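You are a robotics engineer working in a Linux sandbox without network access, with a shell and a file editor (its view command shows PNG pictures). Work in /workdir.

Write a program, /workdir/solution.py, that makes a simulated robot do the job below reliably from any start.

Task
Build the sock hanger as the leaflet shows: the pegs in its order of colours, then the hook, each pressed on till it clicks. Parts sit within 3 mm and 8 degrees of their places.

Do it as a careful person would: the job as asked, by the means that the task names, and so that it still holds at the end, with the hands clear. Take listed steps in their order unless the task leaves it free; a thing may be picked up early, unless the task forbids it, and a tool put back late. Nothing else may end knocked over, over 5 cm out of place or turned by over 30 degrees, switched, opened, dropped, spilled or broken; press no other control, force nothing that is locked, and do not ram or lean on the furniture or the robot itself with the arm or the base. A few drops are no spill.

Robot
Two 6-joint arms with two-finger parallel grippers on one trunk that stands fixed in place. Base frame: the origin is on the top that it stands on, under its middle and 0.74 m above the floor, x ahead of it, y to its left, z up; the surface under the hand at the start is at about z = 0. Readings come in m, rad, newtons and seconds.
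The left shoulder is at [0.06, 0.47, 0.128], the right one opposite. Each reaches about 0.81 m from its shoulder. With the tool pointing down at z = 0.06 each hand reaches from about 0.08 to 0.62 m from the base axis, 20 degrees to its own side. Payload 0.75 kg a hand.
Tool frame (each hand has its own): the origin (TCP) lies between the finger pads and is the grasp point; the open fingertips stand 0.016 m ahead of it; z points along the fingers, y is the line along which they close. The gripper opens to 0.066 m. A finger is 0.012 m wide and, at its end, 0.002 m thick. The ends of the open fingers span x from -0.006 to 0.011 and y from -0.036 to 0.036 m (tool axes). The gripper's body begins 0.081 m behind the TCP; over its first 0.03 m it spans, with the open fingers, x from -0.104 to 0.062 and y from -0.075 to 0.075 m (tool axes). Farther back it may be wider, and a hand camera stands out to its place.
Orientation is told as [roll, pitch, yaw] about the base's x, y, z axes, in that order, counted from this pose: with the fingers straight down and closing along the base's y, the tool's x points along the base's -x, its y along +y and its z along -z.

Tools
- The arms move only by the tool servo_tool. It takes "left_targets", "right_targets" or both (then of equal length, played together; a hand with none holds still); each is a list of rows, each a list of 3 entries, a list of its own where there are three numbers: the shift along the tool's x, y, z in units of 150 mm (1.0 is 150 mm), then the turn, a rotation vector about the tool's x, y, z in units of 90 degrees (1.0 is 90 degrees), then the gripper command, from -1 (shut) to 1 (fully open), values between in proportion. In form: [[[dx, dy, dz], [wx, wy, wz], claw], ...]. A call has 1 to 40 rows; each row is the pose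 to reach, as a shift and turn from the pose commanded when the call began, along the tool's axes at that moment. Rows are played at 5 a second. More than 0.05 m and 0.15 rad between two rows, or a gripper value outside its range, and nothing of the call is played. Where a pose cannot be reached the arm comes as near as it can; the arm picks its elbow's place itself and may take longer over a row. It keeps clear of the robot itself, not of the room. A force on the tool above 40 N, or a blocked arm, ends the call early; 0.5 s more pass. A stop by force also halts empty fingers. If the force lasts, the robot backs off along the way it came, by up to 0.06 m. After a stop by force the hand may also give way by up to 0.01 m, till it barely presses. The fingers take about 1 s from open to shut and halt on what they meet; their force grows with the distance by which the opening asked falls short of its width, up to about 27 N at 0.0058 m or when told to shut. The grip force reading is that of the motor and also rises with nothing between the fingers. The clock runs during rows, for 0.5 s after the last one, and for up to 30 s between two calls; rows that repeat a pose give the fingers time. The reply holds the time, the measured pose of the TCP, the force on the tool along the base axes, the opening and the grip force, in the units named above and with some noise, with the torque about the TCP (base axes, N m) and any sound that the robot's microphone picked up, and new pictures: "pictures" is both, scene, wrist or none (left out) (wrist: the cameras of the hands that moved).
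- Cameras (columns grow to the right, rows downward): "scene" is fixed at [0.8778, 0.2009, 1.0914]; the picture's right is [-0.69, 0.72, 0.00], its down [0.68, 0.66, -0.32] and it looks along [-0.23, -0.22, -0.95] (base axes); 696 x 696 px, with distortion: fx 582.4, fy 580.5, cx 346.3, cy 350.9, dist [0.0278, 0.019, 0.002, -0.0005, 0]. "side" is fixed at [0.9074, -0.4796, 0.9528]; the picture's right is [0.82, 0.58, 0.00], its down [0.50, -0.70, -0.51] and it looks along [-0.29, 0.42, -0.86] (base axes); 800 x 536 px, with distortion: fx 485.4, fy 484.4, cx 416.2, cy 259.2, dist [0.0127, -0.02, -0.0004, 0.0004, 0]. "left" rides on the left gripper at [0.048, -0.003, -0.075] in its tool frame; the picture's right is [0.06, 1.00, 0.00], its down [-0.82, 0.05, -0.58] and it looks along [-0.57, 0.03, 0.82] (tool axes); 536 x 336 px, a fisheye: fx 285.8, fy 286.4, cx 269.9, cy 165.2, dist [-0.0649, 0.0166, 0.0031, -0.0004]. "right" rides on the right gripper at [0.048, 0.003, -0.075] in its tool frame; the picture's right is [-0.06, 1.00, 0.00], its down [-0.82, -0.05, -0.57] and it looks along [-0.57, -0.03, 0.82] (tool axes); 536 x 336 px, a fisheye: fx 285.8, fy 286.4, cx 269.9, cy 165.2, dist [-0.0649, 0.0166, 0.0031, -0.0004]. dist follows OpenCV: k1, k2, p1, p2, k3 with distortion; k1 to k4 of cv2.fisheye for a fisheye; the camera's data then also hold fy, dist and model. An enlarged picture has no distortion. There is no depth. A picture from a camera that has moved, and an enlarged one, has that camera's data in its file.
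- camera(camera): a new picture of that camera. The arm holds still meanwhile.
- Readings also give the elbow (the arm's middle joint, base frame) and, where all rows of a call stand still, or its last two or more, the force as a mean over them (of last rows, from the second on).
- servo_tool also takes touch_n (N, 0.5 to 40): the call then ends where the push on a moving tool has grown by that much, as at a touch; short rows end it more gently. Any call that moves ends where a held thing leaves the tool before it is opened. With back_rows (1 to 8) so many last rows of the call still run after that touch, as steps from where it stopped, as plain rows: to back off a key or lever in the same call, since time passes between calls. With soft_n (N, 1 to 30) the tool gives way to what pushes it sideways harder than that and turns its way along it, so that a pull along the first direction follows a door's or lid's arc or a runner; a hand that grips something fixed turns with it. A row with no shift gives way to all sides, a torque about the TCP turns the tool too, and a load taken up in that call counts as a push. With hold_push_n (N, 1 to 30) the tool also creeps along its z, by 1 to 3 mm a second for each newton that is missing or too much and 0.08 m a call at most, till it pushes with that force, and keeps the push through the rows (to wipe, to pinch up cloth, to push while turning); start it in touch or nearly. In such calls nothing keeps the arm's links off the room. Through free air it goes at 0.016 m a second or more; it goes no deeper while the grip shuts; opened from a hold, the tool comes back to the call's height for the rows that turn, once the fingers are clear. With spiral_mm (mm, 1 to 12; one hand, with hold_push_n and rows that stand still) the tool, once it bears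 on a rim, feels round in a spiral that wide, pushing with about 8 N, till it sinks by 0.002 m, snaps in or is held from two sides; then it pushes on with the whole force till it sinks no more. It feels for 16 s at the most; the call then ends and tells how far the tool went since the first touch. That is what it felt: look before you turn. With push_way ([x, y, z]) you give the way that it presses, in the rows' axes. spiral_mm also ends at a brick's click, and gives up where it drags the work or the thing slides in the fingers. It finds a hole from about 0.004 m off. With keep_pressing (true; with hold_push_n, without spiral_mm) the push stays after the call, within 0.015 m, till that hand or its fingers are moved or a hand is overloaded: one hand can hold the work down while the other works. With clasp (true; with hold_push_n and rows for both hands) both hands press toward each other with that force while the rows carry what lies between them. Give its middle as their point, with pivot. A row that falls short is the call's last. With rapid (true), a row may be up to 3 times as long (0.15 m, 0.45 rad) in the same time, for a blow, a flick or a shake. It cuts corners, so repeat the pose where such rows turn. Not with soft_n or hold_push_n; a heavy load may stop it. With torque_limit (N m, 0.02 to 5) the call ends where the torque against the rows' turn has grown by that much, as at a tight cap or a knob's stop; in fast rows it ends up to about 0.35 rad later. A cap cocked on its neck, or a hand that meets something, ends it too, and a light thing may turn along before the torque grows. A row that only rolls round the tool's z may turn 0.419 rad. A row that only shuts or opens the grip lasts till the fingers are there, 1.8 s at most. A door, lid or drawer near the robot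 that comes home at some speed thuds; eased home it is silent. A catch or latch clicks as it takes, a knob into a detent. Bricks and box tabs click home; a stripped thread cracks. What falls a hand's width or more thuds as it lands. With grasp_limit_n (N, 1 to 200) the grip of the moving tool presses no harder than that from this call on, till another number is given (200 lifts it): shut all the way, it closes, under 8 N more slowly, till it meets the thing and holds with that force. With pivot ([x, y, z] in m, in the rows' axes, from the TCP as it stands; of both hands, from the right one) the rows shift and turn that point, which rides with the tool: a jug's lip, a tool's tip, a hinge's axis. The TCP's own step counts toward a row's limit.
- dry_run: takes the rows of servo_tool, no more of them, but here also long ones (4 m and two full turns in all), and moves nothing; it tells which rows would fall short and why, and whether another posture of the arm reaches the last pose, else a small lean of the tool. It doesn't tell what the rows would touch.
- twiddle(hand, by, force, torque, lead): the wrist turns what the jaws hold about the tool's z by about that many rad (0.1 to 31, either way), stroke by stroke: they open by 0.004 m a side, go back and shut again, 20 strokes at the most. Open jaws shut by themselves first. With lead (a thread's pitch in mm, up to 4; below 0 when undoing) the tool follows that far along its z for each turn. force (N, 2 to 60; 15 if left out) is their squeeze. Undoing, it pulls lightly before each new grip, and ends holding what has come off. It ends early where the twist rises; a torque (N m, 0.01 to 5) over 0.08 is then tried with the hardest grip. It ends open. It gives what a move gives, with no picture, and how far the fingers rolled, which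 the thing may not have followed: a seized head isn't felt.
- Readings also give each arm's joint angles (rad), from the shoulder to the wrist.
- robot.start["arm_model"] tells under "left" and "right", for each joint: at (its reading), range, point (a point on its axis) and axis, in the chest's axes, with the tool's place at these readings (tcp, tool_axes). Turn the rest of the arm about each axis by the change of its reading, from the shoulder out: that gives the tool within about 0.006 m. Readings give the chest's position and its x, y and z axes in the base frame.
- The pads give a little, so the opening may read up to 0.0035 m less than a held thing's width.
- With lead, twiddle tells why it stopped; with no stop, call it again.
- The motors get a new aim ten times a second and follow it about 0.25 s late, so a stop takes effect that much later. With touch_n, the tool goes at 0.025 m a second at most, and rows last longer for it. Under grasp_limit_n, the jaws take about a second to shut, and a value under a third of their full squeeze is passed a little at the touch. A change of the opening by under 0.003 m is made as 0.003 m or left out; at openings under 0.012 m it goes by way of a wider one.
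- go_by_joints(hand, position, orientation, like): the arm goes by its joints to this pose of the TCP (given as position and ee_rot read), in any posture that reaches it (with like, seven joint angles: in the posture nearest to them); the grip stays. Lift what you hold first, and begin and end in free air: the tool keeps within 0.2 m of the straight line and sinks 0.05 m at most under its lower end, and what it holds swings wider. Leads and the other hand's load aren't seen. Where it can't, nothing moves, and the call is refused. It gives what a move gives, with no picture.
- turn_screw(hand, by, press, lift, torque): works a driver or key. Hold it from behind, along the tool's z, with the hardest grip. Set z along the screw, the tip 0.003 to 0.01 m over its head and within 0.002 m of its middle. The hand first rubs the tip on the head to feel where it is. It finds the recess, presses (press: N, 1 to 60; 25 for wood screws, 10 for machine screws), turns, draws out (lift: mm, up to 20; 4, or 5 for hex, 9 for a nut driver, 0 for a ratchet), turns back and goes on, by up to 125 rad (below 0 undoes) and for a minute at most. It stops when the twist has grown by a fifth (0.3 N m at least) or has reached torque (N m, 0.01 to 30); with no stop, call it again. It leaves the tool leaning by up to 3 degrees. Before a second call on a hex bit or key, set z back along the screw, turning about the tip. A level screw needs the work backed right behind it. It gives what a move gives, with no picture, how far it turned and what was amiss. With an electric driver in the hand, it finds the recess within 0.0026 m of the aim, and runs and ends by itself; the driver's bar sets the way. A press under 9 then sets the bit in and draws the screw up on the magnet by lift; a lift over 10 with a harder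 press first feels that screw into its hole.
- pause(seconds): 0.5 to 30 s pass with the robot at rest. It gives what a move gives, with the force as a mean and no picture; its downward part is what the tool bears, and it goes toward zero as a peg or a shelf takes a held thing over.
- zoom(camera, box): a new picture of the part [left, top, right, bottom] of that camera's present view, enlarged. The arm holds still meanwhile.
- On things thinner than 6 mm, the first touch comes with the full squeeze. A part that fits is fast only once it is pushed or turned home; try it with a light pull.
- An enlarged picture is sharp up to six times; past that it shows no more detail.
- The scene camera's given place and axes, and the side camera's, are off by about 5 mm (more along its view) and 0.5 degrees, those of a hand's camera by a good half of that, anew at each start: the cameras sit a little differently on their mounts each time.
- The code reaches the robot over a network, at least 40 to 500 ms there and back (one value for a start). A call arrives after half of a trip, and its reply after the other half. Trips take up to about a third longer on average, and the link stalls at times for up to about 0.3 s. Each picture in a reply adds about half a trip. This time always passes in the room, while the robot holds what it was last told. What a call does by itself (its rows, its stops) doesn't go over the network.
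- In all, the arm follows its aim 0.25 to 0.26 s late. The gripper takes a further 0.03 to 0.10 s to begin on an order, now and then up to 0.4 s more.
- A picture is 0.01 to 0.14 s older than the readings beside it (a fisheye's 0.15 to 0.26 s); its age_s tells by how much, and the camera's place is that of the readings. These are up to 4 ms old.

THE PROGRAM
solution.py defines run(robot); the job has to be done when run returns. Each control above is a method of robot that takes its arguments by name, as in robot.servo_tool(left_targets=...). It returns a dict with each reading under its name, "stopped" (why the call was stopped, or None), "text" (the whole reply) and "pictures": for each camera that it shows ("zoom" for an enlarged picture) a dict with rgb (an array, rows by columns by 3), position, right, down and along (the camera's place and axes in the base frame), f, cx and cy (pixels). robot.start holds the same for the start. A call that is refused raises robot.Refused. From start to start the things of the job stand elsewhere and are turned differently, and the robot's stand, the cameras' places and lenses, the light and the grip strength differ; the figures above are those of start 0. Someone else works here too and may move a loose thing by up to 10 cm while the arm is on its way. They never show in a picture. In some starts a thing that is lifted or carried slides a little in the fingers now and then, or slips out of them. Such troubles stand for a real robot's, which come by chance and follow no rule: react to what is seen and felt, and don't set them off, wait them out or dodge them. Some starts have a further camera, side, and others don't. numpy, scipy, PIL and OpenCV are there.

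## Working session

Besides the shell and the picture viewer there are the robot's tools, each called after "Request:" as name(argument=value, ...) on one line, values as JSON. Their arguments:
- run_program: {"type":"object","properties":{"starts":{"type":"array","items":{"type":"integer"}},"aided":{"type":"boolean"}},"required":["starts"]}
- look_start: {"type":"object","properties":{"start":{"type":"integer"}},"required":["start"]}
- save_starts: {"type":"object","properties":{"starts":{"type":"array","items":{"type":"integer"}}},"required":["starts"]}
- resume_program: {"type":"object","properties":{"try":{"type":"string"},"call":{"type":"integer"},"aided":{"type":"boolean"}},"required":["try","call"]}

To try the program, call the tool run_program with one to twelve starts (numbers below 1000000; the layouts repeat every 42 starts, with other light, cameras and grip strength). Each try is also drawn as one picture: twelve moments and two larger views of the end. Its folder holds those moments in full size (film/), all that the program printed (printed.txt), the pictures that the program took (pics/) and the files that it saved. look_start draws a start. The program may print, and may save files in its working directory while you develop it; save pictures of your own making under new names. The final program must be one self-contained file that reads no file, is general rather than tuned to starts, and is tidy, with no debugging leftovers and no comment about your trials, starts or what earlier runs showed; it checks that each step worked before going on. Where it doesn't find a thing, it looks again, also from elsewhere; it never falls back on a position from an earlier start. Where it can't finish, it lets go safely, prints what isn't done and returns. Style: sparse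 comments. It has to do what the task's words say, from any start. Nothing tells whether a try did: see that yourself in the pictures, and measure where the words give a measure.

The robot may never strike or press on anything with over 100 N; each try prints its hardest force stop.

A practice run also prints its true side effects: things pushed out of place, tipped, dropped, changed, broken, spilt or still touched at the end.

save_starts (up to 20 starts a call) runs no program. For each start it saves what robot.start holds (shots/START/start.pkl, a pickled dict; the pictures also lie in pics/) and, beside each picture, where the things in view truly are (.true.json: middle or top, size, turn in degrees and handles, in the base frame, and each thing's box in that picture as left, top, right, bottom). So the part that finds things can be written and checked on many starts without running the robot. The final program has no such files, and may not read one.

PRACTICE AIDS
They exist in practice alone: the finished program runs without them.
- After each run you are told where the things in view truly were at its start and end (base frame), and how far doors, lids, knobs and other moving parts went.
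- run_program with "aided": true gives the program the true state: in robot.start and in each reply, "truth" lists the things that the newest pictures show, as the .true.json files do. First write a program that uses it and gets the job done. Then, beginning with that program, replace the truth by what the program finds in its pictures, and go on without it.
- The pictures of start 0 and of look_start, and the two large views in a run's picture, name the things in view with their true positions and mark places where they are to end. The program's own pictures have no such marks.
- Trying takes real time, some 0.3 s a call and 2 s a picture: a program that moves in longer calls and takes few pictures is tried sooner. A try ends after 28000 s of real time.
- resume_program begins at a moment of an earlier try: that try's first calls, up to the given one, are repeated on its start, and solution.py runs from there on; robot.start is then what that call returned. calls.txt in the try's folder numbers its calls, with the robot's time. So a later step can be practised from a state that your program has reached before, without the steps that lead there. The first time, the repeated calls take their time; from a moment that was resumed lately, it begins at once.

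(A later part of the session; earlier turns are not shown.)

```bash
cd /workdir; mkdir -p v; cat > mont.py <<'E'
import sys,cv2,numpy as np
def mont(files,out,cols=3,w=600,labels=None):
    ims=[]
    for i,f in enumerate(files):
        im=cv2.imread(f) if isinstance(f,str) else f.copy()
        h=int(im.shape[0]*w/im.shape[1]); im=cv2.resize(im,(w,h),interpolation=cv2.INTER_AREA if w<im.shape[1] else cv2.INTER_CUBIC)
        t=labels[i] if labels else (f[-32:] if isinstance(f,str) else str(i))
        cv2.putText(im,t,(4,14),0,0.5,(0,0,0),3);cv2.putText(im,t,(4,14),0,0.5,(0,255,255),1)
        ims.append(im)
    H=max(i.shape[0] for i in ims)
    rows=-(-len(ims)//cols)
    o=np.zeros((rows*H,cols*w,3),np.uint8)
    for k,im in enumerate(ims):
        o[k//cols*H:k//cols*H+im.shape[0],k%cols*w:k%cols*w+w]=im
    cv2.imwrite(out,o)
if __name__=='__main__':
    mont(sys.argv[4:],sys.argv[1],int(sys.argv[2]),int(sys.argv[3]))
E
python3 mont.py v/a.jpg 4 480 shots/{1,2,3,4,5,6,7,8,9,10,11,12}/pics/000_scene.png
python3 - <<'E'
import json,pickle,numpy as np
for s in range(46):
    d=pickle.load(open(f'shots/{s}/start.pkl','rb'))
    T={}
    for c in d['pictures']:
        for t in json.load(open(f'shots/{s}/pics/000_{c}.true.json'))['things']: T[t['name']]=t
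    sc=d['pictures']['scene']
    print(s,list(d['pictures']),sc['position'],sc['rgb'].shape,sc['f'],d['arm_model']['left']['point'][1],d['chest position'])
    print('   ',' | '.join(f"{n.replace('sock ','').replace('hanger ','').replace(' peg','')} {t['centre'][0]:.2f},{t['centre'][1]:.2f},{t['yaw']:.0f}" for n,t in T.items()))
    if s<6: print([ (n,t['size']) for n,t in T.items()])
E
```

```text
0 ['scene', 'right', 'left', 'side'] [0.8778 0.2009 1.0914] (696, 696, 3) 582.4 [0.06, 0.47, 0.0] [-0.0, 0.0002, 0.1279]
    frame 0.47,0.00,104 | red 0.50,-0.27,78 | orange 0.56,0.39,106 | yellow 0.61,-0.30,78 | green 0.59,-0.40,78 | teal 0.54,0.45,106 | blue 0.48,-0.38,78 | purple 0.58,0.33,106 | hook 0.45,0.36,106 | leaflet 0.22,-0.03,83 | peg tray 0.55,-0.34,78 | hook tray 0.51,0.37,106
[('sock hanger frame', [0.336, 0.093, 0.017]), ('red sock peg', [0.017, 0.074, 0.013]), ('orange sock peg', [0.017, 0.074, 0.013]), ('yellow sock peg', [0.017, 0.074, 0.013]), ('green sock peg', [0.017, 0.074, 0.013]), ('teal sock peg', [0.017, 0.074, 0.013]), ('blue sock peg', [0.017, 0.074, 0.013]), ('purple sock peg', [0.017, 0.074, 0.013]), ('hanger hook', [0.061, 0.092, 0.015]), ('hanger leaflet', [0.42, 0.193, 0.265]), ('hanger peg tray', [0.22, 0.24, 0.014]), ('hanger hook tray', [0.22, 0.24, 0.014])]
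1 ['scene', 'right', 'left', 'side'] [0.7051 0.2181 1.091 ] (696, 696, 3) 555.0 [0.06, 0.47, 0.0] [0.0001, -0.0, 0.128]
    frame 0.44,-0.01,105 | red 0.46,-0.32,106 | orange 0.56,0.36,99 | yellow 0.57,-0.29,106 | green 0.59,-0.40,106 | teal 0.55,0.42,99 | blue 0.49,-0.43,106 | purple 0.57,0.29,99 | hook 0.44,0.34,99 | leaflet 0.20,-0.02,86 | hook tray 0.50,0.35,99 | peg tray 0.53,-0.36,106
[('sock hanger frame', [0.336, 0.093, 0.017]), ('red sock peg', [0.017, 0.074, 0.013]), ('orange sock peg', [0.017, 0.074, 0.013]), ('yellow sock peg', [0.017, 0.074, 0.013]), ('green sock peg', [0.017, 0.074, 0.013]), ('teal sock peg', [0.017, 0.074, 0.013]), ('blue sock peg', [0.017, 0.074, 0.013]), ('purple sock peg', [0.017, 0.074, 0.013]), ('hanger hook', [0.061, 0.092, 0.015]), ('hanger leaflet', [0.42, 0.193, 0.265]), ('hanger hook tray', [0.22, 0.24, 0.014]), ('hanger peg tray', [0.22, 0.24, 0.014])]
2 ['scene', 'right', 'left', 'side'] [ 0.7853 -0.1485  1.0807] (696, 696, 3) 524.9 [0.06, 0.47, 0.0] [-0.0001, -0.0001, 0.1281]
    frame 0.49,0.01,90 | red 0.43,-0.32,122 | orange 0.57,0.38,115 | yellow 0.52,-0.26,122 | green 0.58,-0.36,122 | teal 0.54,0.44,115 | blue 0.48,-0.42,122 | purple 0.60,0.32,115 | hook 0.47,0.33,115 | leaflet 0.19,0.04,86 | peg tray 0.50,-0.34,122 | hook tray 0.52,0.36,115
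[('sock hanger frame', [0.336, 0.093, 0.017]), ('red sock peg', [0.017, 0.074, 0.013]), ('orange sock peg', [0.017, 0.074, 0.013]), ('yellow sock peg', [0.017, 0.074, 0.013]), ('green sock peg', [0.017, 0.074, 0.013]), ('teal sock peg', [0.017, 0.074, 0.013]), ('blue sock peg', [0.017, 0.074, 0.013]), ('purple sock peg', [0.017, 0.074, 0.013]), ('hanger hook', [0.061, 0.092, 0.015]), ('hanger leaflet', [0.42, 0.193, 0.265]), ('hanger peg tray', [0.22, 0.24, 0.014]), ('hanger hook tray', [0.22, 0.24, 0.014])]
3 ['scene', 'right', 'left', 'side'] [ 0.6902 -0.0848  1.1215] (696, 696, 3) 598.0 [0.06, 0.47, 0.0] [-0.0001, 0.0001, 0.128]
    frame 0.48,0.05,77 | red 0.45,-0.25,83 | orange 0.57,0.36,81 | yellow 0.56,-0.26,83 | green 0.55,-0.37,83 | teal 0.58,0.43,81 | blue 0.44,-0.36,83 | purple 0.56,0.30,81 | hook 0.45,0.38,81 | leaflet 0.20,0.01,78 | peg tray 0.51,-0.31,83 | hook tray 0.51,0.37,81
[('sock hanger frame', [0.336, 0.093, 0.017]), ('red sock peg', [0.017, 0.074, 0.013]), ('orange sock peg', [0.017, 0.074, 0.013]), ('yellow sock peg', [0.017, 0.074, 0.013]), ('green sock peg', [0.017, 0.074, 0.013]), ('teal sock peg', [0.017, 0.074, 0.013]), ('blue sock peg', [0.017, 0.074, 0.013]), ('purple sock peg', [0.017, 0.074, 0.013]), ('hanger hook', [0.061, 0.092, 0.015]), ('hanger leaflet', [0.42, 0.193, 0.265]), ('hanger peg tray', [0.22, 0.24, 0.014]), ('hanger hook tray', [0.22, 0.24, 0.014])]
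4 ['scene', 'right', 'left', 'side'] [ 0.9894 -0.191   1.1823] (696, 696, 3) 441.3 [0.06, 0.47, 0.0] [-0.0001, -0.0, 0.128]
    frame 0.47,0.04,83 | red 0.49,-0.26,90 | orange 0.58,0.38,95 | yellow 0.60,-0.26,90 | green 0.60,-0.37,90 | teal 0.57,0.45,95 | blue 0.49,-0.37,90 | purple 0.59,0.32,95 | hook 0.47,0.37,95 | leaflet 0.23,0.01,101 | hook tray 0.52,0.38,95
[('sock hanger frame', [0.336, 0.093, 0.017]), ('red sock peg', [0.017, 0.074, 0.013]), ('orange sock peg', [0.017, 0.074, 0.013]), ('yellow sock peg', [0.017, 0.074, 0.013]), ('green sock peg', [0.017, 0.074, 0.013]), ('teal sock peg', [0.017, 0.074, 0.013]), ('blue sock peg', [0.017, 0.074, 0.013]), ('purple sock peg', [0.017, 0.074, 0.013]), ('hanger hook', [0.061, 0.092, 0.015]), ('hanger leaflet', [0.42, 0.193, 0.265]), ('hanger hook tray', [0.22, 0.24, 0.014])]
5 ['scene', 'right', 'left', 'side'] [0.8613 0.0848 1.0659] (696, 696, 3) 555.2 [0.06, 0.47, 0.0] [-0.0, -0.0003, 0.128]
    frame 0.44,0.07,82 | red 0.45,-0.20,73 | orange 0.56,0.39,58 | yellow 0.56,-0.24,73 | green 0.52,-0.34,73 | teal 0.60,0.45,58 | blue 0.42,-0.31,73 | purple 0.53,0.34,58 | hook 0.47,0.46,58 | leaflet 0.21,0.04,86 | peg tray 0.49,-0.27,73 | hook tray 0.51,0.42,58
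[('sock hanger frame', [0.336, 0.093, 0.017]), ('red sock peg', [0.017, 0.074, 0.013]), ('orange sock peg', [0.017, 0.074, 0.013]), ('yellow sock peg', [0.017, 0.074, 0.013]), ('green sock peg', [0.017, 0.074, 0.013]), ('teal sock peg', [0.017, 0.074, 0.013]), ('blue sock peg', [0.017, 0.074, 0.013]), ('purple sock peg', [0.017, 0.074, 0.013]), ('hanger hook', [0.061, 0.092, 0.015]), ('hanger leaflet', [0.42, 0.193, 0.265]), ('hanger peg tray', [0.22, 0.24, 0.014]), ('hanger hook tray', [0.22, 0.24, 0.014])]
6 ['scene', 'right', 'left', 'side'] [0.7917 0.0064 1.0783] (696, 696, 3) 554.6 [0.06, 0.47, 0.0] [-0.0001, 0.0, 0.1281]
    frame 0.45,0.02,78 | red 0.45,-0.28,102 | orange 0.58,0.32,89 | yellow 0.55,-0.25,102 | green 0.58,-0.36,102 | teal 0.58,0.39,89 | blue 0.47,-0.38,102 | purple 0.58,0.26,89 | hook 0.47,0.33,89 | leaflet 0.22,0.01,78 | peg tray 0.52,-0.32,102 | hook tray 0.53,0.32,89
7 ['scene', 'right', 'left', 'side'] [ 0.7451 -0.243   1.0776] (696, 696, 3) 564.7 [0.06, 0.47, 0.0] [-0.0001, -0.0, 0.128]
    frame 0.44,0.04,108 | red 0.49,-0.26,76 | orange 0.57,0.35,79 | yellow 0.59,-0.28,76 | green 0.57,-0.39,76 | teal 0.58,0.41,79 | blue 0.46,-0.36,76 | purple 0.55,0.28,79 | hook 0.45,0.37,79 | leaflet 0.19,-0.02,85 | peg tray 0.53,-0.32,76 | hook tray 0.51,0.36,79
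8 ['scene', 'right', 'left', 'side'] [0.8417 0.2754 1.0288] (696, 696, 3) 554.3 [0.06, 0.47, 0.0] [0.0, 0.0, 0.128]
    frame 0.47,0.01,99 | red 0.44,-0.25,82 | orange 0.57,0.37,95 | yellow 0.55,-0.27,82 | green 0.54,-0.37,82 | teal 0.57,0.44,95 | blue 0.43,-0.36,82 | purple 0.58,0.31,95 | hook 0.46,0.36,95 | leaflet 0.23,0.04,91 | hook tray 0.52,0.37,95 | peg tray 0.49,-0.31,82
9 ['scene', 'right', 'left', 'side'] [0.8098 0.2632 1.0425] (696, 696, 3) 534.6 [0.06, 0.47, 0.0] [0.0, -0.0001, 0.1279]
    frame 0.46,0.09,95 | red 0.43,-0.21,91 | orange 0.57,0.41,93 | yellow 0.54,-0.21,91 | green 0.54,-0.32,91 | teal 0.56,0.47,93 | blue 0.43,-0.32,91 | purple 0.57,0.34,93 | hook 0.46,0.40,93 | leaflet 0.21,0.09,95 | peg tray 0.48,-0.27,91 | hook tray 0.51,0.40,93
10 ['scene', 'right', 'left', 'side'] [0.8728 0.0839 1.0693] (696, 696, 3) 555.0 [0.06, 0.47, 0.0] [-0.0, -0.0, 0.128]
    frame 0.46,-0.01,89 | red 0.46,-0.27,83 | orange 0.56,0.33,79 | yellow 0.57,-0.28,83 | green 0.56,-0.39,83 | teal 0.57,0.40,79 | blue 0.45,-0.37,83 | purple 0.55,0.27,79 | hook 0.45,0.35,79 | leaflet 0.21,0.02,78 | peg tray 0.51,-0.33,83 | hook tray 0.50,0.34,79
11 ['scene', 'right', 'left', 'side'] [0.9909 0.0045 1.4042] (696, 696, 3) 786.0 [0.06, 0.47, 0.0] [0.0, -0.0, 0.1281]
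    frame 0.46,0.01,90 | red 0.50,-0.26,69 | orange 0.56,0.36,93 | yellow 0.61,-0.30,69 | green 0.57,-0.40,69 | teal 0.56,0.43,93 | blue 0.46,-0.36,69 | purple 0.56,0.30,93 | hook 0.44,0.36,93 | leaflet 0.21,0.02,87 | hook tray 0.50,0.36,93 | peg tray 0.54,-0.33,69
12 ['scene', 'right', 'left', 'side'] [ 0.8076 -0.1479  1.0621] (696, 696, 3) 543.8 [0.06, 0.47, 0.0] [0.0001, -0.0, 0.128]
    frame 0.48,0.02,100 | red 0.42,-0.30,113 | orange 0.58,0.35,98 | yellow 0.53,-0.25,113 | green 0.57,-0.35,113 | teal 0.57,0.41,98 | blue 0.47,-0.40,113 | purple 0.59,0.28,98 | hook 0.47,0.33,98 | leaflet 0.19,0.02,80 | hook tray 0.52,0.34,98 | peg tray 0.50,-0.33,113
13 ['scene', 'right', 'left', 'side'] [ 0.7879 -0.0576  1.073 ] (696, 696, 3) 507.9 [0.06, 0.47, 0.0] [0.0001, 0.0001, 0.1278]
    frame 0.45,0.01,103 | red 0.45,-0.26,73 | orange 0.57,0.36,96 | yellow 0.56,-0.29,73 | green 0.53,-0.39,73 | teal 0.56,0.42,96 | blue 0.42,-0.36,73 | purple 0.58,0.29,96 | hook 0.46,0.35,96 | leaflet 0.19,0.02,99 | hook tray 0.51,0.35,96 | peg tray 0.49,-0.33,73
14 ['scene', 'right', 'left', 'side'] [ 0.851  -0.0455  1.0491] (696, 696, 3) 536.9 [0.06, 0.47, 0.0] [0.0, 0.0, 0.128]
    frame 0.49,0.02,102 | red 0.47,-0.30,112 | orange 0.58,0.34,84 | yellow 0.57,-0.26,112 | green 0.61,-0.36,112 | teal 0.58,0.40,84 | blue 0.51,-0.40,112 | purple 0.57,0.27,84 | hook 0.46,0.35,84 | leaflet 0.21,0.01,93 | hook tray 0.52,0.34,84 | peg tray 0.55,-0.33,112
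15 ['scene', 'right', 'left', 'side'] [0.7201 0.1891 1.0726] (696, 696, 3) 553.1 [0.06, 0.47, 0.0] [0.0001, 0.0, 0.128]
    frame 0.42,0.04,72 | red 0.37,-0.25,104 | orange 0.52,0.39,88 | yellow 0.48,-0.23,104 | green 0.51,-0.33,104 | teal 0.52,0.45,88 | blue 0.40,-0.36,104 | purple 0.52,0.32,88 | hook 0.41,0.39,88 | leaflet 0.19,0.08,86 | peg tray 0.44,-0.29,104 | hook tray 0.46,0.39,88
16 ['scene', 'right', 'left', 'side'] [ 0.9058 -0.0615  1.0544] (696, 696, 3) 526.9 [0.06, 0.47, 0.0] [0.0001, -0.0, 0.1281]
    frame 0.45,0.00,107 | red 0.43,-0.33,119 | orange 0.56,0.37,116 | yellow 0.53,-0.28,119 | green 0.58,-0.38,119 | teal 0.53,0.43,116 | blue 0.48,-0.43,119 | purple 0.59,0.32,116 | hook 0.46,0.32,116 | leaflet 0.19,-0.01,87 | hook tray 0.51,0.35,116 | peg tray 0.51,-0.35,119
17 ['scene', 'right', 'left', 'side'] [ 0.7472 -0.0763  1.078 ] (696, 696, 3) 538.7 [0.06, 0.47, 0.0] [-0.0001, -0.0001, 0.128]
    frame 0.44,0.02,79 | red 0.42,-0.30,109 | orange 0.58,0.35,99 | yellow 0.52,-0.26,109 | green 0.56,-0.37,109 | teal 0.57,0.41,99 | blue 0.45,-0.40,109 | purple 0.58,0.28,99 | hook 0.46,0.33,99 | leaflet 0.20,0.05,84 | peg tray 0.49,-0.33,109 | hook tray 0.52,0.34,99
18 ['scene', 'right', 'left', 'side'] [0.7691 0.149  1.0823] (696, 696, 3) 541.3 [0.06, 0.47, 0.0] [-0.0001, 0.0002, 0.128]
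    frame 0.49,-0.02,90 | red 0.46,-0.29,80 | orange 0.57,0.34,62 | yellow 0.56,-0.30,80 | green 0.55,-0.41,80 | teal 0.61,0.40,62 | blue 0.44,-0.39,80 | purple 0.54,0.29,62 | hook 0.47,0.40,62 | leaflet 0.24,0.04,90 | peg tray 0.50,-0.35,80 | hook tray 0.53,0.37,62
19 ['scene', 'right', 'left', 'side'] [ 0.7596 -0.1228  1.0949] (696, 696, 3) 525.8 [0.06, 0.47, 0.0] [-0.0001, 0.0, 0.128]
    frame 0.45,-0.03,93 | red 0.46,-0.30,82 | orange 0.57,0.35,81 | yellow 0.56,-0.31,82 | green 0.55,-0.42,82 | teal 0.58,0.42,81 | blue 0.44,-0.41,82 | purple 0.56,0.29,81 | hook 0.46,0.37,81 | leaflet 0.23,-0.00,88 | peg tray 0.51,-0.36,82 | hook tray 0.52,0.36,81
20 ['scene', 'right', 'left', 'side'] [ 0.9491 -0.2438  1.3659] (696, 696, 3) 714.3 [0.06, 0.47, 0.0] [-0.0002, 0.0, 0.1279]
    frame 0.44,0.02,74 | red 0.42,-0.27,97 | orange 0.56,0.40,111 | yellow 0.53,-0.26,97 | green 0.54,-0.36,97 | teal 0.54,0.46,111 | blue 0.43,-0.38,97 | purple 0.59,0.34,111 | hook 0.46,0.36,111 | leaflet 0.20,0.01,99 | hook tray 0.51,0.38,111 | peg tray 0.48,-0.32,97
21 ['scene', 'right', 'left', 'side'] [0.7869 0.035  1.0481] (696, 696, 3) 547.3 [0.06, 0.47, 0.0] [-0.0001, -0.0, 0.128]
    frame 0.40,0.05,86 | red 0.45,-0.22,62 | orange 0.52,0.38,96 | yellow 0.55,-0.27,62 | green 0.50,-0.36,62 | teal 0.52,0.45,96 | blue 0.40,-0.31,62 | purple 0.53,0.32,96 | hook 0.41,0.37,96 | leaflet 0.17,0.09,92 | peg tray 0.48,-0.29,62 | hook tray 0.47,0.37,96
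22 ['scene', 'right', 'left', 'side'] [ 0.8307 -0.0111  1.0907] (696, 696, 3) 508.6 [0.06, 0.47, 0.0] [-0.0001, 0.0001, 0.128]
    frame 0.48,0.06,91 | red 0.44,-0.28,120 | orange 0.57,0.44,107 | yellow 0.53,-0.22,120 | green 0.59,-0.32,120 | teal 0.55,0.51,107 | blue 0.49,-0.37,120 | purple 0.59,0.38,107 | hook 0.46,0.41,107 | leaflet 0.20,0.09,90 | peg tray 0.51,-0.29,120 | hook tray 0.52,0.43,107
23 ['scene', 'right', 'left', 'side'] [ 0.7823 -0.2977  1.0469] (696, 696, 3) 591.2 [0.06, 0.47, 0.0] [0.0, 0.0001, 0.1281]
    frame 0.48,-0.01,73 | red 0.46,-0.30,99 | orange 0.58,0.32,78 | yellow 0.56,-0.28,99 | green 0.58,-0.39,99 | teal 0.59,0.38,78 | blue 0.47,-0.41,99 | purple 0.57,0.25,78 | hook 0.47,0.34,78 | leaflet 0.22,-0.02,82 | peg tray 0.52,-0.34,99 | hook tray 0.52,0.33,78
24 ['scene', 'right', 'left', 'side'] [0.8859 0.0391 1.0378] (696, 696, 3) 551.0 [0.06, 0.47, 0.0] [-0.0001, 0.0001, 0.128]
    frame 0.48,-0.02,87 | red 0.42,-0.27,90 | orange 0.57,0.32,81 | yellow 0.53,-0.27,90 | green 0.53,-0.38,90 | teal 0.58,0.38,81 | blue 0.42,-0.38,90 | purple 0.56,0.26,81 | hook 0.45,0.34,81 | leaflet 0.20,0.04,81 | peg tray 0.48,-0.33,90 | hook tray 0.51,0.33,81
25 ['scene', 'right', 'left', 'side'] [ 0.6978 -0.2904  1.1028] (696, 696, 3) 542.6 [0.06, 0.47, 0.0] [0.0, -0.0, 0.128]
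    frame 0.48,-0.03,86 | red 0.45,-0.30,87 | orange 0.56,0.33,94 | yellow 0.56,-0.30,87 | green 0.55,-0.41,87 | teal 0.56,0.40,94 | blue 0.44,-0.41,87 | purple 0.57,0.27,94 | hook 0.45,0.33,94 | leaflet 0.21,0.01,74 | hook tray 0.51,0.33,94 | peg tray 0.51,-0.36,87
26 ['scene', 'right', 'left', 'side'] [ 0.7791 -0.2986  1.2055] (696, 696, 3) 467.6 [0.06, 0.47, 0.0] [-0.0001, 0.0002, 0.1278]
    frame 0.47,0.01,76 | red 0.47,-0.30,88 | orange 0.57,0.32,84 | yellow 0.58,-0.30,88 | green 0.57,-0.41,88 | teal 0.57,0.39,84 | blue 0.46,-0.41,88 | purple 0.56,0.26,84 | hook 0.45,0.33,84 | leaflet 0.18,0.03,86 | hook tray 0.51,0.33,84
27 ['scene', 'right', 'left', 'side'] [0.6541 0.0425 1.1033] (696, 696, 3) 557.7 [0.06, 0.47, 0.0] [-0.0001, 0.0, 0.1282]
    frame 0.45,-0.01,83 | red 0.47,-0.26,85 | orange 0.58,0.33,85 | yellow 0.58,-0.27,85 | green 0.57,-0.38,85 | teal 0.59,0.39,85 | blue 0.46,-0.37,85 | purple 0.57,0.26,85 | hook 0.47,0.34,85 | leaflet 0.22,0.04,85 | hook tray 0.52,0.33,85 | peg tray 0.52,-0.32,85
28 ['scene', 'right', 'left', 'side'] [ 0.863  -0.084   1.0847] (696, 696, 3) 601.4 [0.06, 0.47, 0.0] [-0.0, 0.0001, 0.1281]
    frame 0.45,0.01,72 | red 0.50,-0.27,75 | orange 0.56,0.33,90 | yellow 0.61,-0.29,75 | green 0.58,-0.40,75 | teal 0.56,0.40,90 | blue 0.47,-0.37,75 | purple 0.56,0.27,90 | hook 0.45,0.33,90 | leaflet 0.20,-0.02,81 | hook tray 0.51,0.33,90 | peg tray 0.55,-0.33,75
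29 ['scene', 'right', 'left', 'side'] [0.7776 0.0359 1.0835] (696, 696, 3) 563.3 [0.06, 0.47, 0.0] [-0.0002, 0.0, 0.1279]
    frame 0.46,0.03,73 | red 0.48,-0.27,74 | orange 0.56,0.37,93 | yellow 0.59,-0.30,74 | green 0.56,-0.40,74 | teal 0.55,0.43,93 | blue 0.45,-0.38,74 | purple 0.56,0.30,93 | hook 0.44,0.36,93 | leaflet 0.21,0.02,100 | peg tray 0.52,-0.34,74 | hook tray 0.50,0.37,93
30 ['scene', 'right', 'left', 'side'] [ 0.9094 -0.08    1.068 ] (696, 696, 3) 524.6 [0.06, 0.47, 0.0] [-0.0002, 0.0001, 0.128]
    frame 0.45,0.04,93 | red 0.46,-0.31,99 | orange 0.55,0.39,105 | yellow 0.57,-0.29,99 | green 0.58,-0.40,99 | teal 0.54,0.45,105 | blue 0.47,-0.42,99 | purple 0.57,0.33,105 | hook 0.44,0.36,105 | leaflet 0.21,-0.01,88 | peg tray 0.52,-0.35,99 | hook tray 0.50,0.37,105
31 ['scene', 'right', 'left', 'side'] [ 0.7698 -0.0866  1.0636] (696, 696, 3) 526.7 [0.06, 0.47, 0.0] [-0.0001, 0.0001, 0.1281]
    frame 0.40,-0.01,94 | red 0.45,-0.30,71 | orange 0.53,0.32,86 | yellow 0.55,-0.33,71 | green 0.52,-0.43,71 | teal 0.54,0.39,86 | blue 0.41,-0.40,71 | purple 0.53,0.26,86 | hook 0.42,0.33,86 | leaflet 0.20,-0.04,92 | peg tray 0.49,-0.37,71 | hook tray 0.47,0.33,86
32 ['scene', 'right', 'left', 'side'] [ 0.9179 -0.1066  1.0582] (696, 696, 3) 530.0 [0.06, 0.47, 0.0] [-0.0001, -0.0002, 0.1279]
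    frame 0.48,0.03,97 | red 0.47,-0.29,77 | orange 0.57,0.37,83 | yellow 0.57,-0.31,77 | green 0.55,-0.42,77 | teal 0.58,0.44,83 | blue 0.44,-0.39,77 | purple 0.56,0.31,83 | hook 0.45,0.39,83 | leaflet 0.19,-0.02,87 | peg tray 0.51,-0.35,77 | hook tray 0.51,0.38,83
33 ['scene', 'right', 'left', 'side'] [ 0.7371 -0.0095  1.0728] (696, 696, 3) 578.4 [0.06, 0.47, 0.0] [-0.0002, -0.0001, 0.1279]
    frame 0.40,0.06,89 | red 0.46,-0.21,62 | orange 0.51,0.36,82 | yellow 0.56,-0.26,62 | green 0.51,-0.36,62 | teal 0.52,0.43,82 | blue 0.41,-0.31,62 | purple 0.50,0.30,82 | hook 0.40,0.38,82 | leaflet 0.18,0.07,89 | hook tray 0.45,0.37,82 | peg tray 0.49,-0.28,62
34 ['scene', 'right', 'left', 'side'] [3.9050e-01 6.0000e-04 1.0875e+00] (696, 696, 3) 569.2 [0.06, 0.47, 0.0] [-0.0002, 0.0, 0.128]
    frame 0.43,0.01,81 | red 0.41,-0.32,111 | orange 0.51,0.32,90 | yellow 0.51,-0.28,111 | green 0.55,-0.38,111 | teal 0.51,0.39,90 | blue 0.45,-0.42,111 | purple 0.51,0.26,90 | hook 0.40,0.32,90 | leaflet 0.18,-0.02,85 | hook tray 0.46,0.32,90 | peg tray 0.48,-0.35,111
35 ['scene', 'right', 'left', 'side'] [0.7926 0.0309 1.0528] (696, 696, 3) 567.7 [0.06, 0.47, 0.0] [-0.0001, -0.0001, 0.128]
    frame 0.46,0.01,89 | red 0.46,-0.27,80 | orange 0.56,0.31,81 | yellow 0.57,-0.29,80 | green 0.55,-0.40,80 | teal 0.57,0.38,81 | blue 0.44,-0.38,80 | purple 0.55,0.25,81 | hook 0.45,0.33,81 | leaflet 0.19,0.01,93 | hook tray 0.51,0.32,81 | peg tray 0.51,-0.33,80
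36 ['scene', 'right', 'left', 'side'] [0.7121 0.1884 1.0433] (696, 696, 3) 531.2 [0.06, 0.47, 0.0] [-0.0003, -0.0001, 0.1282]
    frame 0.45,0.01,93 | red 0.47,-0.25,73 | orange 0.58,0.33,90 | yellow 0.57,-0.28,73 | green 0.54,-0.39,73 | teal 0.58,0.40,90 | blue 0.43,-0.36,73 | purple 0.58,0.27,90 | hook 0.47,0.33,90 | leaflet 0.20,-0.01,93 | peg tray 0.51,-0.32,73 | hook tray 0.52,0.33,90
37 ['scene', 'right', 'left', 'side'] [ 0.9478 -0.2403  1.1871] (696, 696, 3) 484.2 [0.06, 0.47, 0.0] [-0.0001, 0.0001, 0.1279]
    frame 0.48,0.02,105 | red 0.47,-0.27,100 | orange 0.56,0.37,90 | yellow 0.58,-0.25,100 | green 0.60,-0.36,100 | teal 0.56,0.44,90 | blue 0.49,-0.38,100 | purple 0.56,0.31,90 | hook 0.45,0.37,90 | leaflet 0.22,0.01,83 | hook tray 0.50,0.37,90
38 ['scene', 'right', 'left', 'side'] [0.8717 0.004  1.0664] (696, 696, 3) 543.3 [0.06, 0.47, 0.0] [0.0, 0.0001, 0.128]
    frame 0.46,-0.01,77 | red 0.45,-0.27,87 | orange 0.58,0.33,94 | yellow 0.56,-0.27,87 | green 0.56,-0.38,87 | teal 0.57,0.40,94 | blue 0.45,-0.38,87 | purple 0.58,0.27,94 | hook 0.46,0.33,94 | leaflet 0.21,0.00,80 | peg tray 0.51,-0.33,87 | hook tray 0.52,0.33,94
39 ['scene', 'right', 'left', 'side'] [0.6182 0.2142 1.0648] (696, 696, 3) 607.7 [0.06, 0.47, 0.0] [0.0001, -0.0002, 0.1281]
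    frame 0.44,0.01,90 | red 0.42,-0.24,91 | orange 0.52,0.31,84 | yellow 0.53,-0.24,91 | green 0.53,-0.35,91 | teal 0.52,0.38,84 | blue 0.42,-0.35,91 | purple 0.51,0.25,84 | hook 0.40,0.33,84 | leaflet 0.19,0.04,85 | hook tray 0.46,0.32,84 | peg tray 0.48,-0.30,91
40 ['scene', 'right', 'left', 'side'] [0.8571 0.1663 1.0595] (696, 696, 3) 592.4 [0.06, 0.47, 0.0] [-0.0, 0.0, 0.1281]
    frame 0.48,0.01,87 | red 0.43,-0.26,95 | orange 0.56,0.36,108 | yellow 0.54,-0.25,95 | green 0.55,-0.36,95 | teal 0.54,0.42,108 | blue 0.44,-0.37,95 | purple 0.58,0.30,108 | hook 0.45,0.33,108 | leaflet 0.20,-0.03,79 | peg tray 0.49,-0.31,95 | hook tray 0.51,0.34,108
41 ['scene', 'right', 'left', 'side'] [0.7974 0.0805 1.0895] (696, 696, 3) 548.6 [0.06, 0.47, 0.0] [0.0, -0.0002, 0.1281]
    frame 0.48,0.04,92 | red 0.43,-0.29,104 | orange 0.56,0.38,93 | yellow 0.54,-0.27,104 | green 0.56,-0.37,104 | teal 0.56,0.44,93 | blue 0.45,-0.40,104 | purple 0.56,0.31,93 | hook 0.44,0.37,93 | leaflet 0.21,0.00,83 | peg tray 0.50,-0.33,104 | hook tray 0.50,0.37,93
42 ['scene', 'right', 'left', 'side'] [ 0.9519 -0.1734  1.2078] (696, 696, 3) 500.7 [0.06, 0.47, 0.0] [-0.0001, 0.0001, 0.1282]
    frame 0.47,0.00,104 | red 0.50,-0.27,78 | orange 0.56,0.39,106 | yellow 0.61,-0.30,78 | green 0.59,-0.40,78 | teal 0.54,0.45,106 | blue 0.48,-0.38,78 | purple 0.58,0.33,106 | hook 0.45,0.36,106 | leaflet 0.22,-0.03,83 | hook tray 0.51,0.37,106
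43 ['scene', 'right', 'left', 'side'] [0.7418 0.0955 1.1066] (696, 696, 3) 547.4 [0.06, 0.47, 0.0] [-0.0001, 0.0, 0.1279]
    frame 0.44,-0.01,105 | red 0.46,-0.32,106 | orange 0.56,0.36,99 | yellow 0.57,-0.29,106 | green 0.59,-0.40,106 | teal 0.55,0.42,99 | blue 0.49,-0.43,106 | purple 0.57,0.29,99 | hook 0.44,0.34,99 | leaflet 0.20,-0.02,86 | hook tray 0.50,0.35,99 | peg tray 0.53,-0.36,106
44 ['scene', 'right', 'left', 'side'] [0.8662 0.0293 1.0703] (696, 696, 3) 526.0 [0.06, 0.47, 0.0] [-0.0, 0.0, 0.1282]
    frame 0.49,0.01,90 | red 0.43,-0.32,122 | orange 0.57,0.38,115 | yellow 0.52,-0.26,122 | green 0.58,-0.36,122 | teal 0.54,0.44,115 | blue 0.48,-0.42,122 | purple 0.60,0.32,115 | hook 0.47,0.33,115 | leaflet 0.19,0.04,86 | peg tray 0.50,-0.34,122 | hook tray 0.52,0.36,115
45 ['scene', 'right', 'left', 'side'] [ 0.39   -0.067   1.1236] (696, 696, 3) 517.5 [0.06, 0.47, 0.0] [-0.0, 0.0, 0.128]
    frame 0.48,0.05,77 | red 0.45,-0.25,83 | orange 0.57,0.36,81 | yellow 0.56,-0.26,83 | green 0.55,-0.37,83 | teal 0.58,0.43,81 | blue 0.44,-0.36,83 | purple 0.56,0.30,81 | hook 0.45,0.38,81 | leaflet 0.20,0.01,78 | peg tray 0.51,-0.31,83 | hook tray 0.51,0.37,81
```

View /workdir/v/a.jpg

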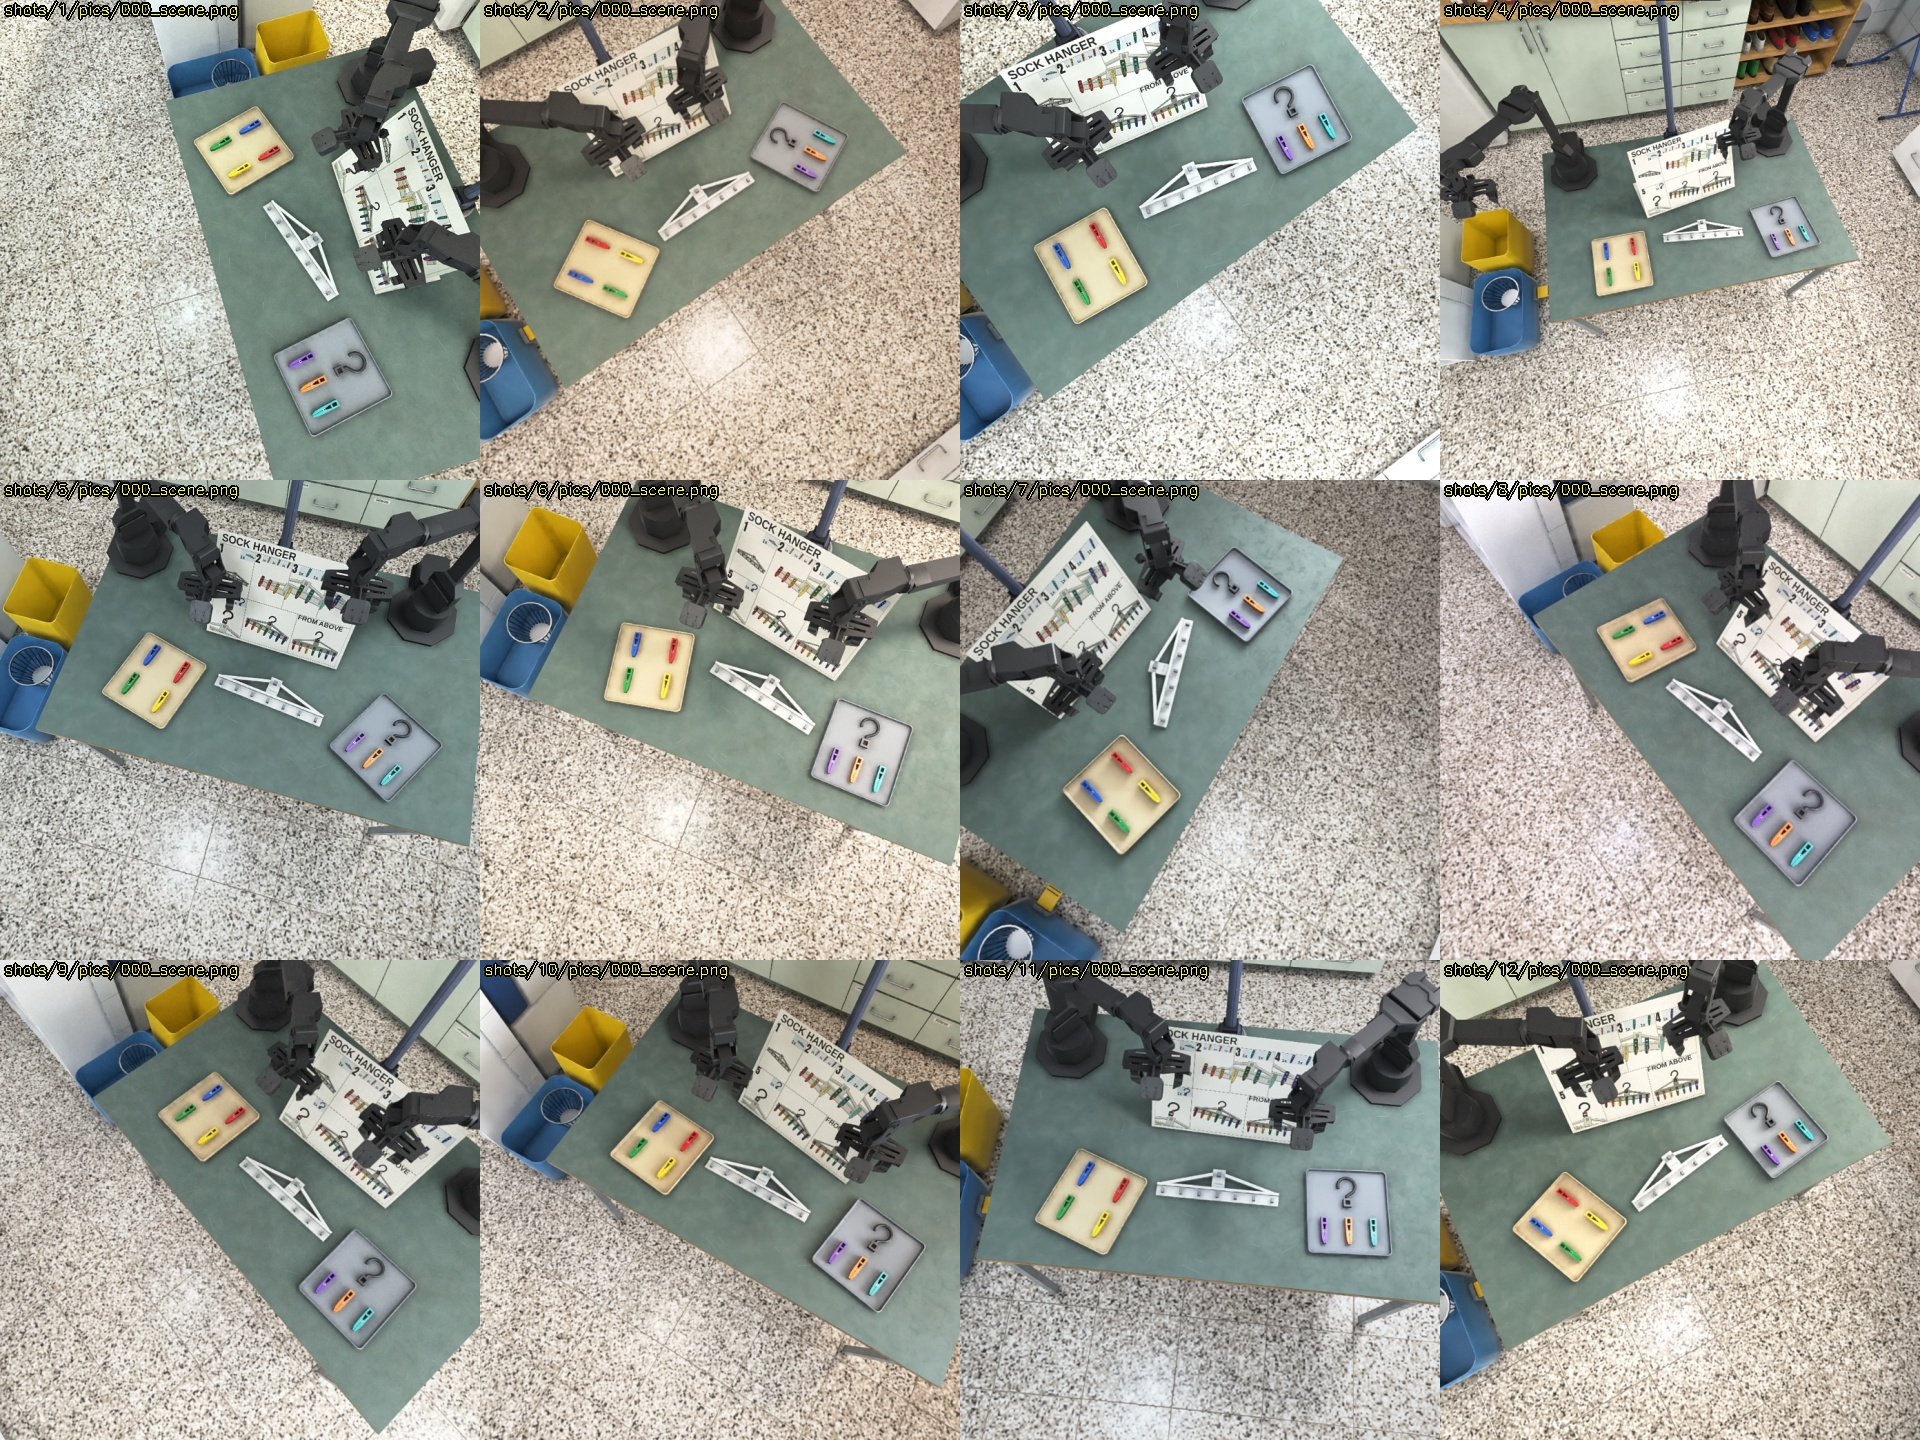

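```bash
cd /workdir; python3 - <<'E'
import json,pickle,numpy as np
for s in range(46):
    d=pickle.load(open(f'shots/{s}/start.pkl','rb'))
    r=lambda v:np.round(v,2).tolist()
    print(s,r(d['left_position']),r(d['left_ee_rot']),r(d['right_position']),r(d['right_ee_rot']), r(d['pictures']['side']['position']), d['pictures']['side']['f'],d['pictures']['left']['f'])
E
cat > solution.py <<'E'
import numpy as np, cv2, pickle
from scipy.spatial.transform import Rotation as Rot
R0=np.diag([-1.,1,-1])
def rot(e): return Rot.from_euler('xyz',e).as_matrix()@R0
def proj(c,P):
    d=np.atleast_2d(P)-c['position']
    x,y,z=d@c['right'],d@c['down'],d@c['along']
    return np.c_[c['cx']+c['f']*x/z,c['cy']+c['f']*y/z]
def run(robot):
    s=robot.start
    rows={}
    for h,sg in(('left',1),('right',-1)):
        p=np.array(s[h+'_position']);R=rot(s[h+'_ee_rot'])
        t=np.array([0.33,sg*0.6,0.3])
        d=R.T@(t-p)
        rows[h+'_targets']=[[list(d*k/14/0.15),[0,0,0],1] for k in range(1,15)]
    r=robot.servo_tool(**rows,pictures='both')
    print(r['text'])
    print({k:v for k,v in r.items() if k not in('pictures','text')})
    T={t['name']:t for t in r['truth']} if isinstance(r['truth'],list) else {t['name']:t for t in r['truth']['things']}
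    for cam in('scene','side'):
        c=s['pictures'][cam]
        for n,w in(('hanger leaflet',0.27),('sock hanger frame',0.19),('sock hanger frame',0.06),('red sock peg',0.05),('orange sock peg',0.05),('hanger hook',0.06)):
            P=np.array(T[n]['centre']);u=proj(c,P)[0];k=w*c['f']/((P-c['position'])@c['along'])
            z=robot.zoom(camera=cam,box=[int(max(0,u[0]-k)),int(max(0,u[1]-k)),int(u[0]+k),int(u[1]+k)])
            print(z['text'],{a:(b.shape if a=='rgb' else b) for a,b in z['pictures']['zoom'].items()})
E
```

```text
0 [0.32, 0.14, 0.27] [0.02, 0.01, -0.01] [0.37, -0.19, 0.21] [-0.01, 0.02, 0.0] [0.91, -0.48, 0.95] 485.4 285.8
1 [0.33, 0.13, 0.21] [0.02, 0.01, -0.01] [0.32, -0.14, 0.24] [-0.02, 0.01, 0.01] [1.12, 0.54, 0.73] 615.7 285.8
2 [0.33, 0.11, 0.21] [0.02, 0.01, -0.01] [0.33, -0.11, 0.21] [-0.02, 0.01, 0.01] [0.96, 0.61, 0.79] 530.3 285.8
3 [0.32, 0.15, 0.24] [0.02, 0.01, -0.0] [0.33, -0.13, 0.21] [-0.02, 0.01, 0.01] [0.72, -0.69, 0.8] 565.6 285.8
4 [0.31, 0.18, 0.26] [0.02, 0.01, -0.0] [0.33, -0.71, 0.25] [0.02, 0.02, -0.0] [1.35, -0.84, 1.16] 740.0 285.8
5 [0.29, 0.2, 0.27] [0.01, 0.01, -0.0] [0.33, -0.13, 0.21] [-0.02, 0.02, 0.01] [0.93, 0.7, 0.77] 543.9 285.8
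6 [0.34, 0.11, 0.21] [0.02, 0.01, -0.01] [0.37, -0.19, 0.21] [-0.01, 0.02, 0.0] [0.63, -0.8, 0.67] 590.8 285.8
7 [0.38, 0.17, 0.21] [0.02, 0.02, -0.01] [0.38, -0.18, 0.21] [-0.01, 0.02, 0.0] [1.08, 0.58, 1.22] 740.0 285.8
8 [0.38, 0.17, 0.21] [0.01, 0.02, -0.0] [0.33, -0.12, 0.21] [-0.02, 0.01, 0.01] [0.97, -0.96, 0.87] 740.0 285.8
9 [0.31, 0.18, 0.23] [0.02, 0.01, -0.01] [0.34, -0.09, 0.21] [-0.02, 0.01, 0.0] [1.01, -0.48, 0.76] 647.7 285.8
10 [0.37, 0.18, 0.21] [0.01, 0.02, -0.0] [0.36, -0.21, 0.21] [-0.01, 0.01, 0.0] [0.86, -0.74, 0.7] 607.9 285.8
11 [0.37, 0.19, 0.21] [0.02, 0.02, -0.0] [0.31, -0.16, 0.27] [-0.01, 0.01, 0.01] [1.12, 0.58, 1.2] 740.0 285.8
12 [0.32, 0.16, 0.26] [0.02, 0.01, -0.0] [0.27, -0.09, 0.21] [-0.02, 0.01, 0.01] [1.14, 0.46, 0.72] 617.0 285.8
13 [0.33, 0.11, 0.21] [0.02, 0.01, -0.01] [0.32, -0.15, 0.27] [-0.01, 0.01, 0.0] [0.84, 0.94, 1.0] 711.3 285.8
14 [0.38, 0.18, 0.21] [0.01, 0.02, -0.01] [0.33, -0.12, 0.26] [-0.02, 0.01, 0.01] [1.22, 0.82, 0.89] 740.0 285.8
15 [0.32, 0.15, 0.26] [0.02, 0.01, -0.01] [0.33, -0.12, 0.24] [-0.02, 0.01, 0.01] [0.99, -1.19, 1.22] 740.0 285.8
16 [0.34, 0.1, 0.24] [0.02, 0.01, -0.01] [0.31, -0.16, 0.28] [-0.02, 0.01, 0.0] [1.23, -0.74, 1.55] 740.0 285.8
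17 [0.32, 0.15, 0.25] [0.02, 0.01, -0.0] [0.37, -0.2, 0.21] [-0.01, 0.02, 0.0] [0.98, 0.74, 1.12] 686.2 285.8
18 [0.33, 0.13, 0.23] [0.02, 0.01, -0.01] [0.33, -0.12, 0.21] [-0.01, 0.02, 0.01] [1.0, -0.68, 0.64] 640.2 285.8
19 [0.32, 0.14, 0.25] [0.01, 0.01, -0.0] [0.31, -0.17, 0.24] [-0.02, 0.01, 0.0] [0.88, 0.55, 0.87] 500.5 285.8
20 [0.37, 0.2, 0.21] [0.01, 0.02, -0.01] [0.33, -0.11, 0.21] [-0.02, 0.01, 0.01] [0.85, -0.7, 0.65] 599.3 285.8
21 [0.3, 0.19, 0.26] [0.02, 0.01, -0.0] [0.32, -0.13, 0.21] [-0.02, 0.01, 0.01] [0.93, 0.61, 0.75] 555.5 285.8
22 [0.29, 0.2, 0.31] [0.01, 0.01, -0.0] [0.33, -0.12, 0.25] [-0.02, 0.01, 0.0] [1.16, 1.14, 1.35] 740.0 285.8
23 [0.33, 0.12, 0.24] [0.02, 0.02, -0.0] [0.37, -0.19, 0.21] [-0.01, 0.02, 0.0] [0.81, -0.81, 0.62] 617.9 285.8
24 [0.32, 0.14, 0.21] [0.02, 0.02, -0.01] [0.31, -0.16, 0.23] [-0.01, 0.01, 0.0] [0.72, -0.54, 0.92] 504.6 285.8
25 [0.34, 0.1, 0.21] [0.02, 0.01, -0.01] [0.31, -0.17, 0.26] [-0.01, 0.01, 0.0] [1.02, 0.26, 0.97] 598.5 285.8
26 [0.33, 0.12, 0.21] [0.02, 0.01, -0.01] [0.31, -0.73, 0.2] [0.02, 0.02, -0.0] [1.01, -0.82, 0.88] 731.4 285.8
27 [0.33, 0.12, 0.23] [0.02, 0.01, -0.0] [0.31, -0.18, 0.29] [-0.02, 0.01, 0.0] [0.74, -0.55, 0.9] 518.3 285.8
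28 [0.33, 0.12, 0.21] [0.02, 0.01, -0.0] [0.31, -0.17, 0.24] [-0.02, 0.01, 0.0] [0.89, 0.75, 0.64] 592.9 285.8
29 [0.34, 0.11, 0.21] [0.02, 0.01, -0.01] [0.32, -0.14, 0.24] [-0.02, 0.01, 0.0] [0.64, 0.68, 0.82] 486.9 285.8
30 [0.32, 0.15, 0.26] [0.02, 0.01, -0.01] [0.32, -0.14, 0.21] [-0.02, 0.02, 0.01] [1.0, -0.62, 0.75] 600.2 285.8
31 [0.33, 0.13, 0.21] [0.02, 0.02, -0.0] [0.4, -0.26, 0.21] [-0.01, 0.02, 0.0] [1.02, 0.55, 0.7] 588.5 285.8
32 [0.33, 0.13, 0.21] [0.02, 0.01, -0.0] [0.33, -0.12, 0.21] [-0.02, 0.01, 0.01] [0.89, 0.56, 0.88] 502.7 285.8
33 [0.31, 0.17, 0.26] [0.02, 0.01, -0.0] [0.26, -0.12, 0.21] [-0.02, 0.01, 0.01] [0.77, -0.65, 0.75] 568.5 285.8
34 [0.34, 0.1, 0.21] [0.02, 0.01, -0.01] [0.32, -0.14, 0.24] [-0.02, 0.01, 0.0] [0.9, -0.59, 0.8] 573.5 285.8
35 [0.38, 0.17, 0.21] [0.01, 0.01, -0.01] [0.36, -0.2, 0.21] [-0.01, 0.02, -0.0] [0.86, 0.73, 1.15] 684.9 285.8
36 [0.33, 0.11, 0.26] [0.02, 0.01, -0.01] [0.37, -0.19, 0.21] [-0.01, 0.02, 0.0] [1.04, 0.77, 1.03] 724.0 285.8
37 [0.31, 0.16, 0.26] [0.02, 0.01, -0.0] [0.33, -0.71, 0.2] [0.02, 0.02, -0.0] [1.01, 0.34, 1.04] 530.9 285.8
38 [0.32, 0.15, 0.24] [0.02, 0.01, -0.0] [0.36, -0.21, 0.21] [-0.01, 0.01, 0.0] [1.16, 0.83, 0.95] 740.0 285.8
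39 [0.33, 0.12, 0.21] [0.02, 0.01, -0.01] [0.33, -0.12, 0.25] [-0.02, 0.01, 0.01] [0.88, -0.62, 0.75] 610.1 285.8
40 [0.31, 0.16, 0.23] [0.01, 0.01, -0.01] [0.33, -0.12, 0.21] [-0.02, 0.01, 0.01] [1.2, 0.48, 0.67] 690.5 285.8
41 [0.33, 0.12, 0.21] [0.02, 0.01, -0.0] [0.34, -0.1, 0.21] [-0.02, 0.01, 0.01] [1.13, 0.64, 1.15] 733.8 285.8
42 [0.32, 0.14, 0.21] [0.02, 0.01, -0.01] [0.32, -0.72, 0.2] [0.02, 0.02, -0.0] [0.87, -0.9, 0.9] 665.8 285.8
43 [0.33, 0.11, 0.21] [0.02, 0.01, -0.01] [0.33, -0.13, 0.21] [-0.02, 0.01, 0.01] [1.15, 0.52, 0.72] 637.2 285.8
44 [0.32, 0.15, 0.23] [0.02, 0.01, -0.0] [0.37, -0.19, 0.21] [-0.02, 0.01, 0.0] [1.04, -0.6, 0.71] 657.9 285.8
45 [0.33, 0.13, 0.21] [0.02, 0.01, -0.0] [0.33, -0.13, 0.21] [-0.02, 0.01, 0.01] [0.99, -0.65, 0.71] 643.3 285.8
```

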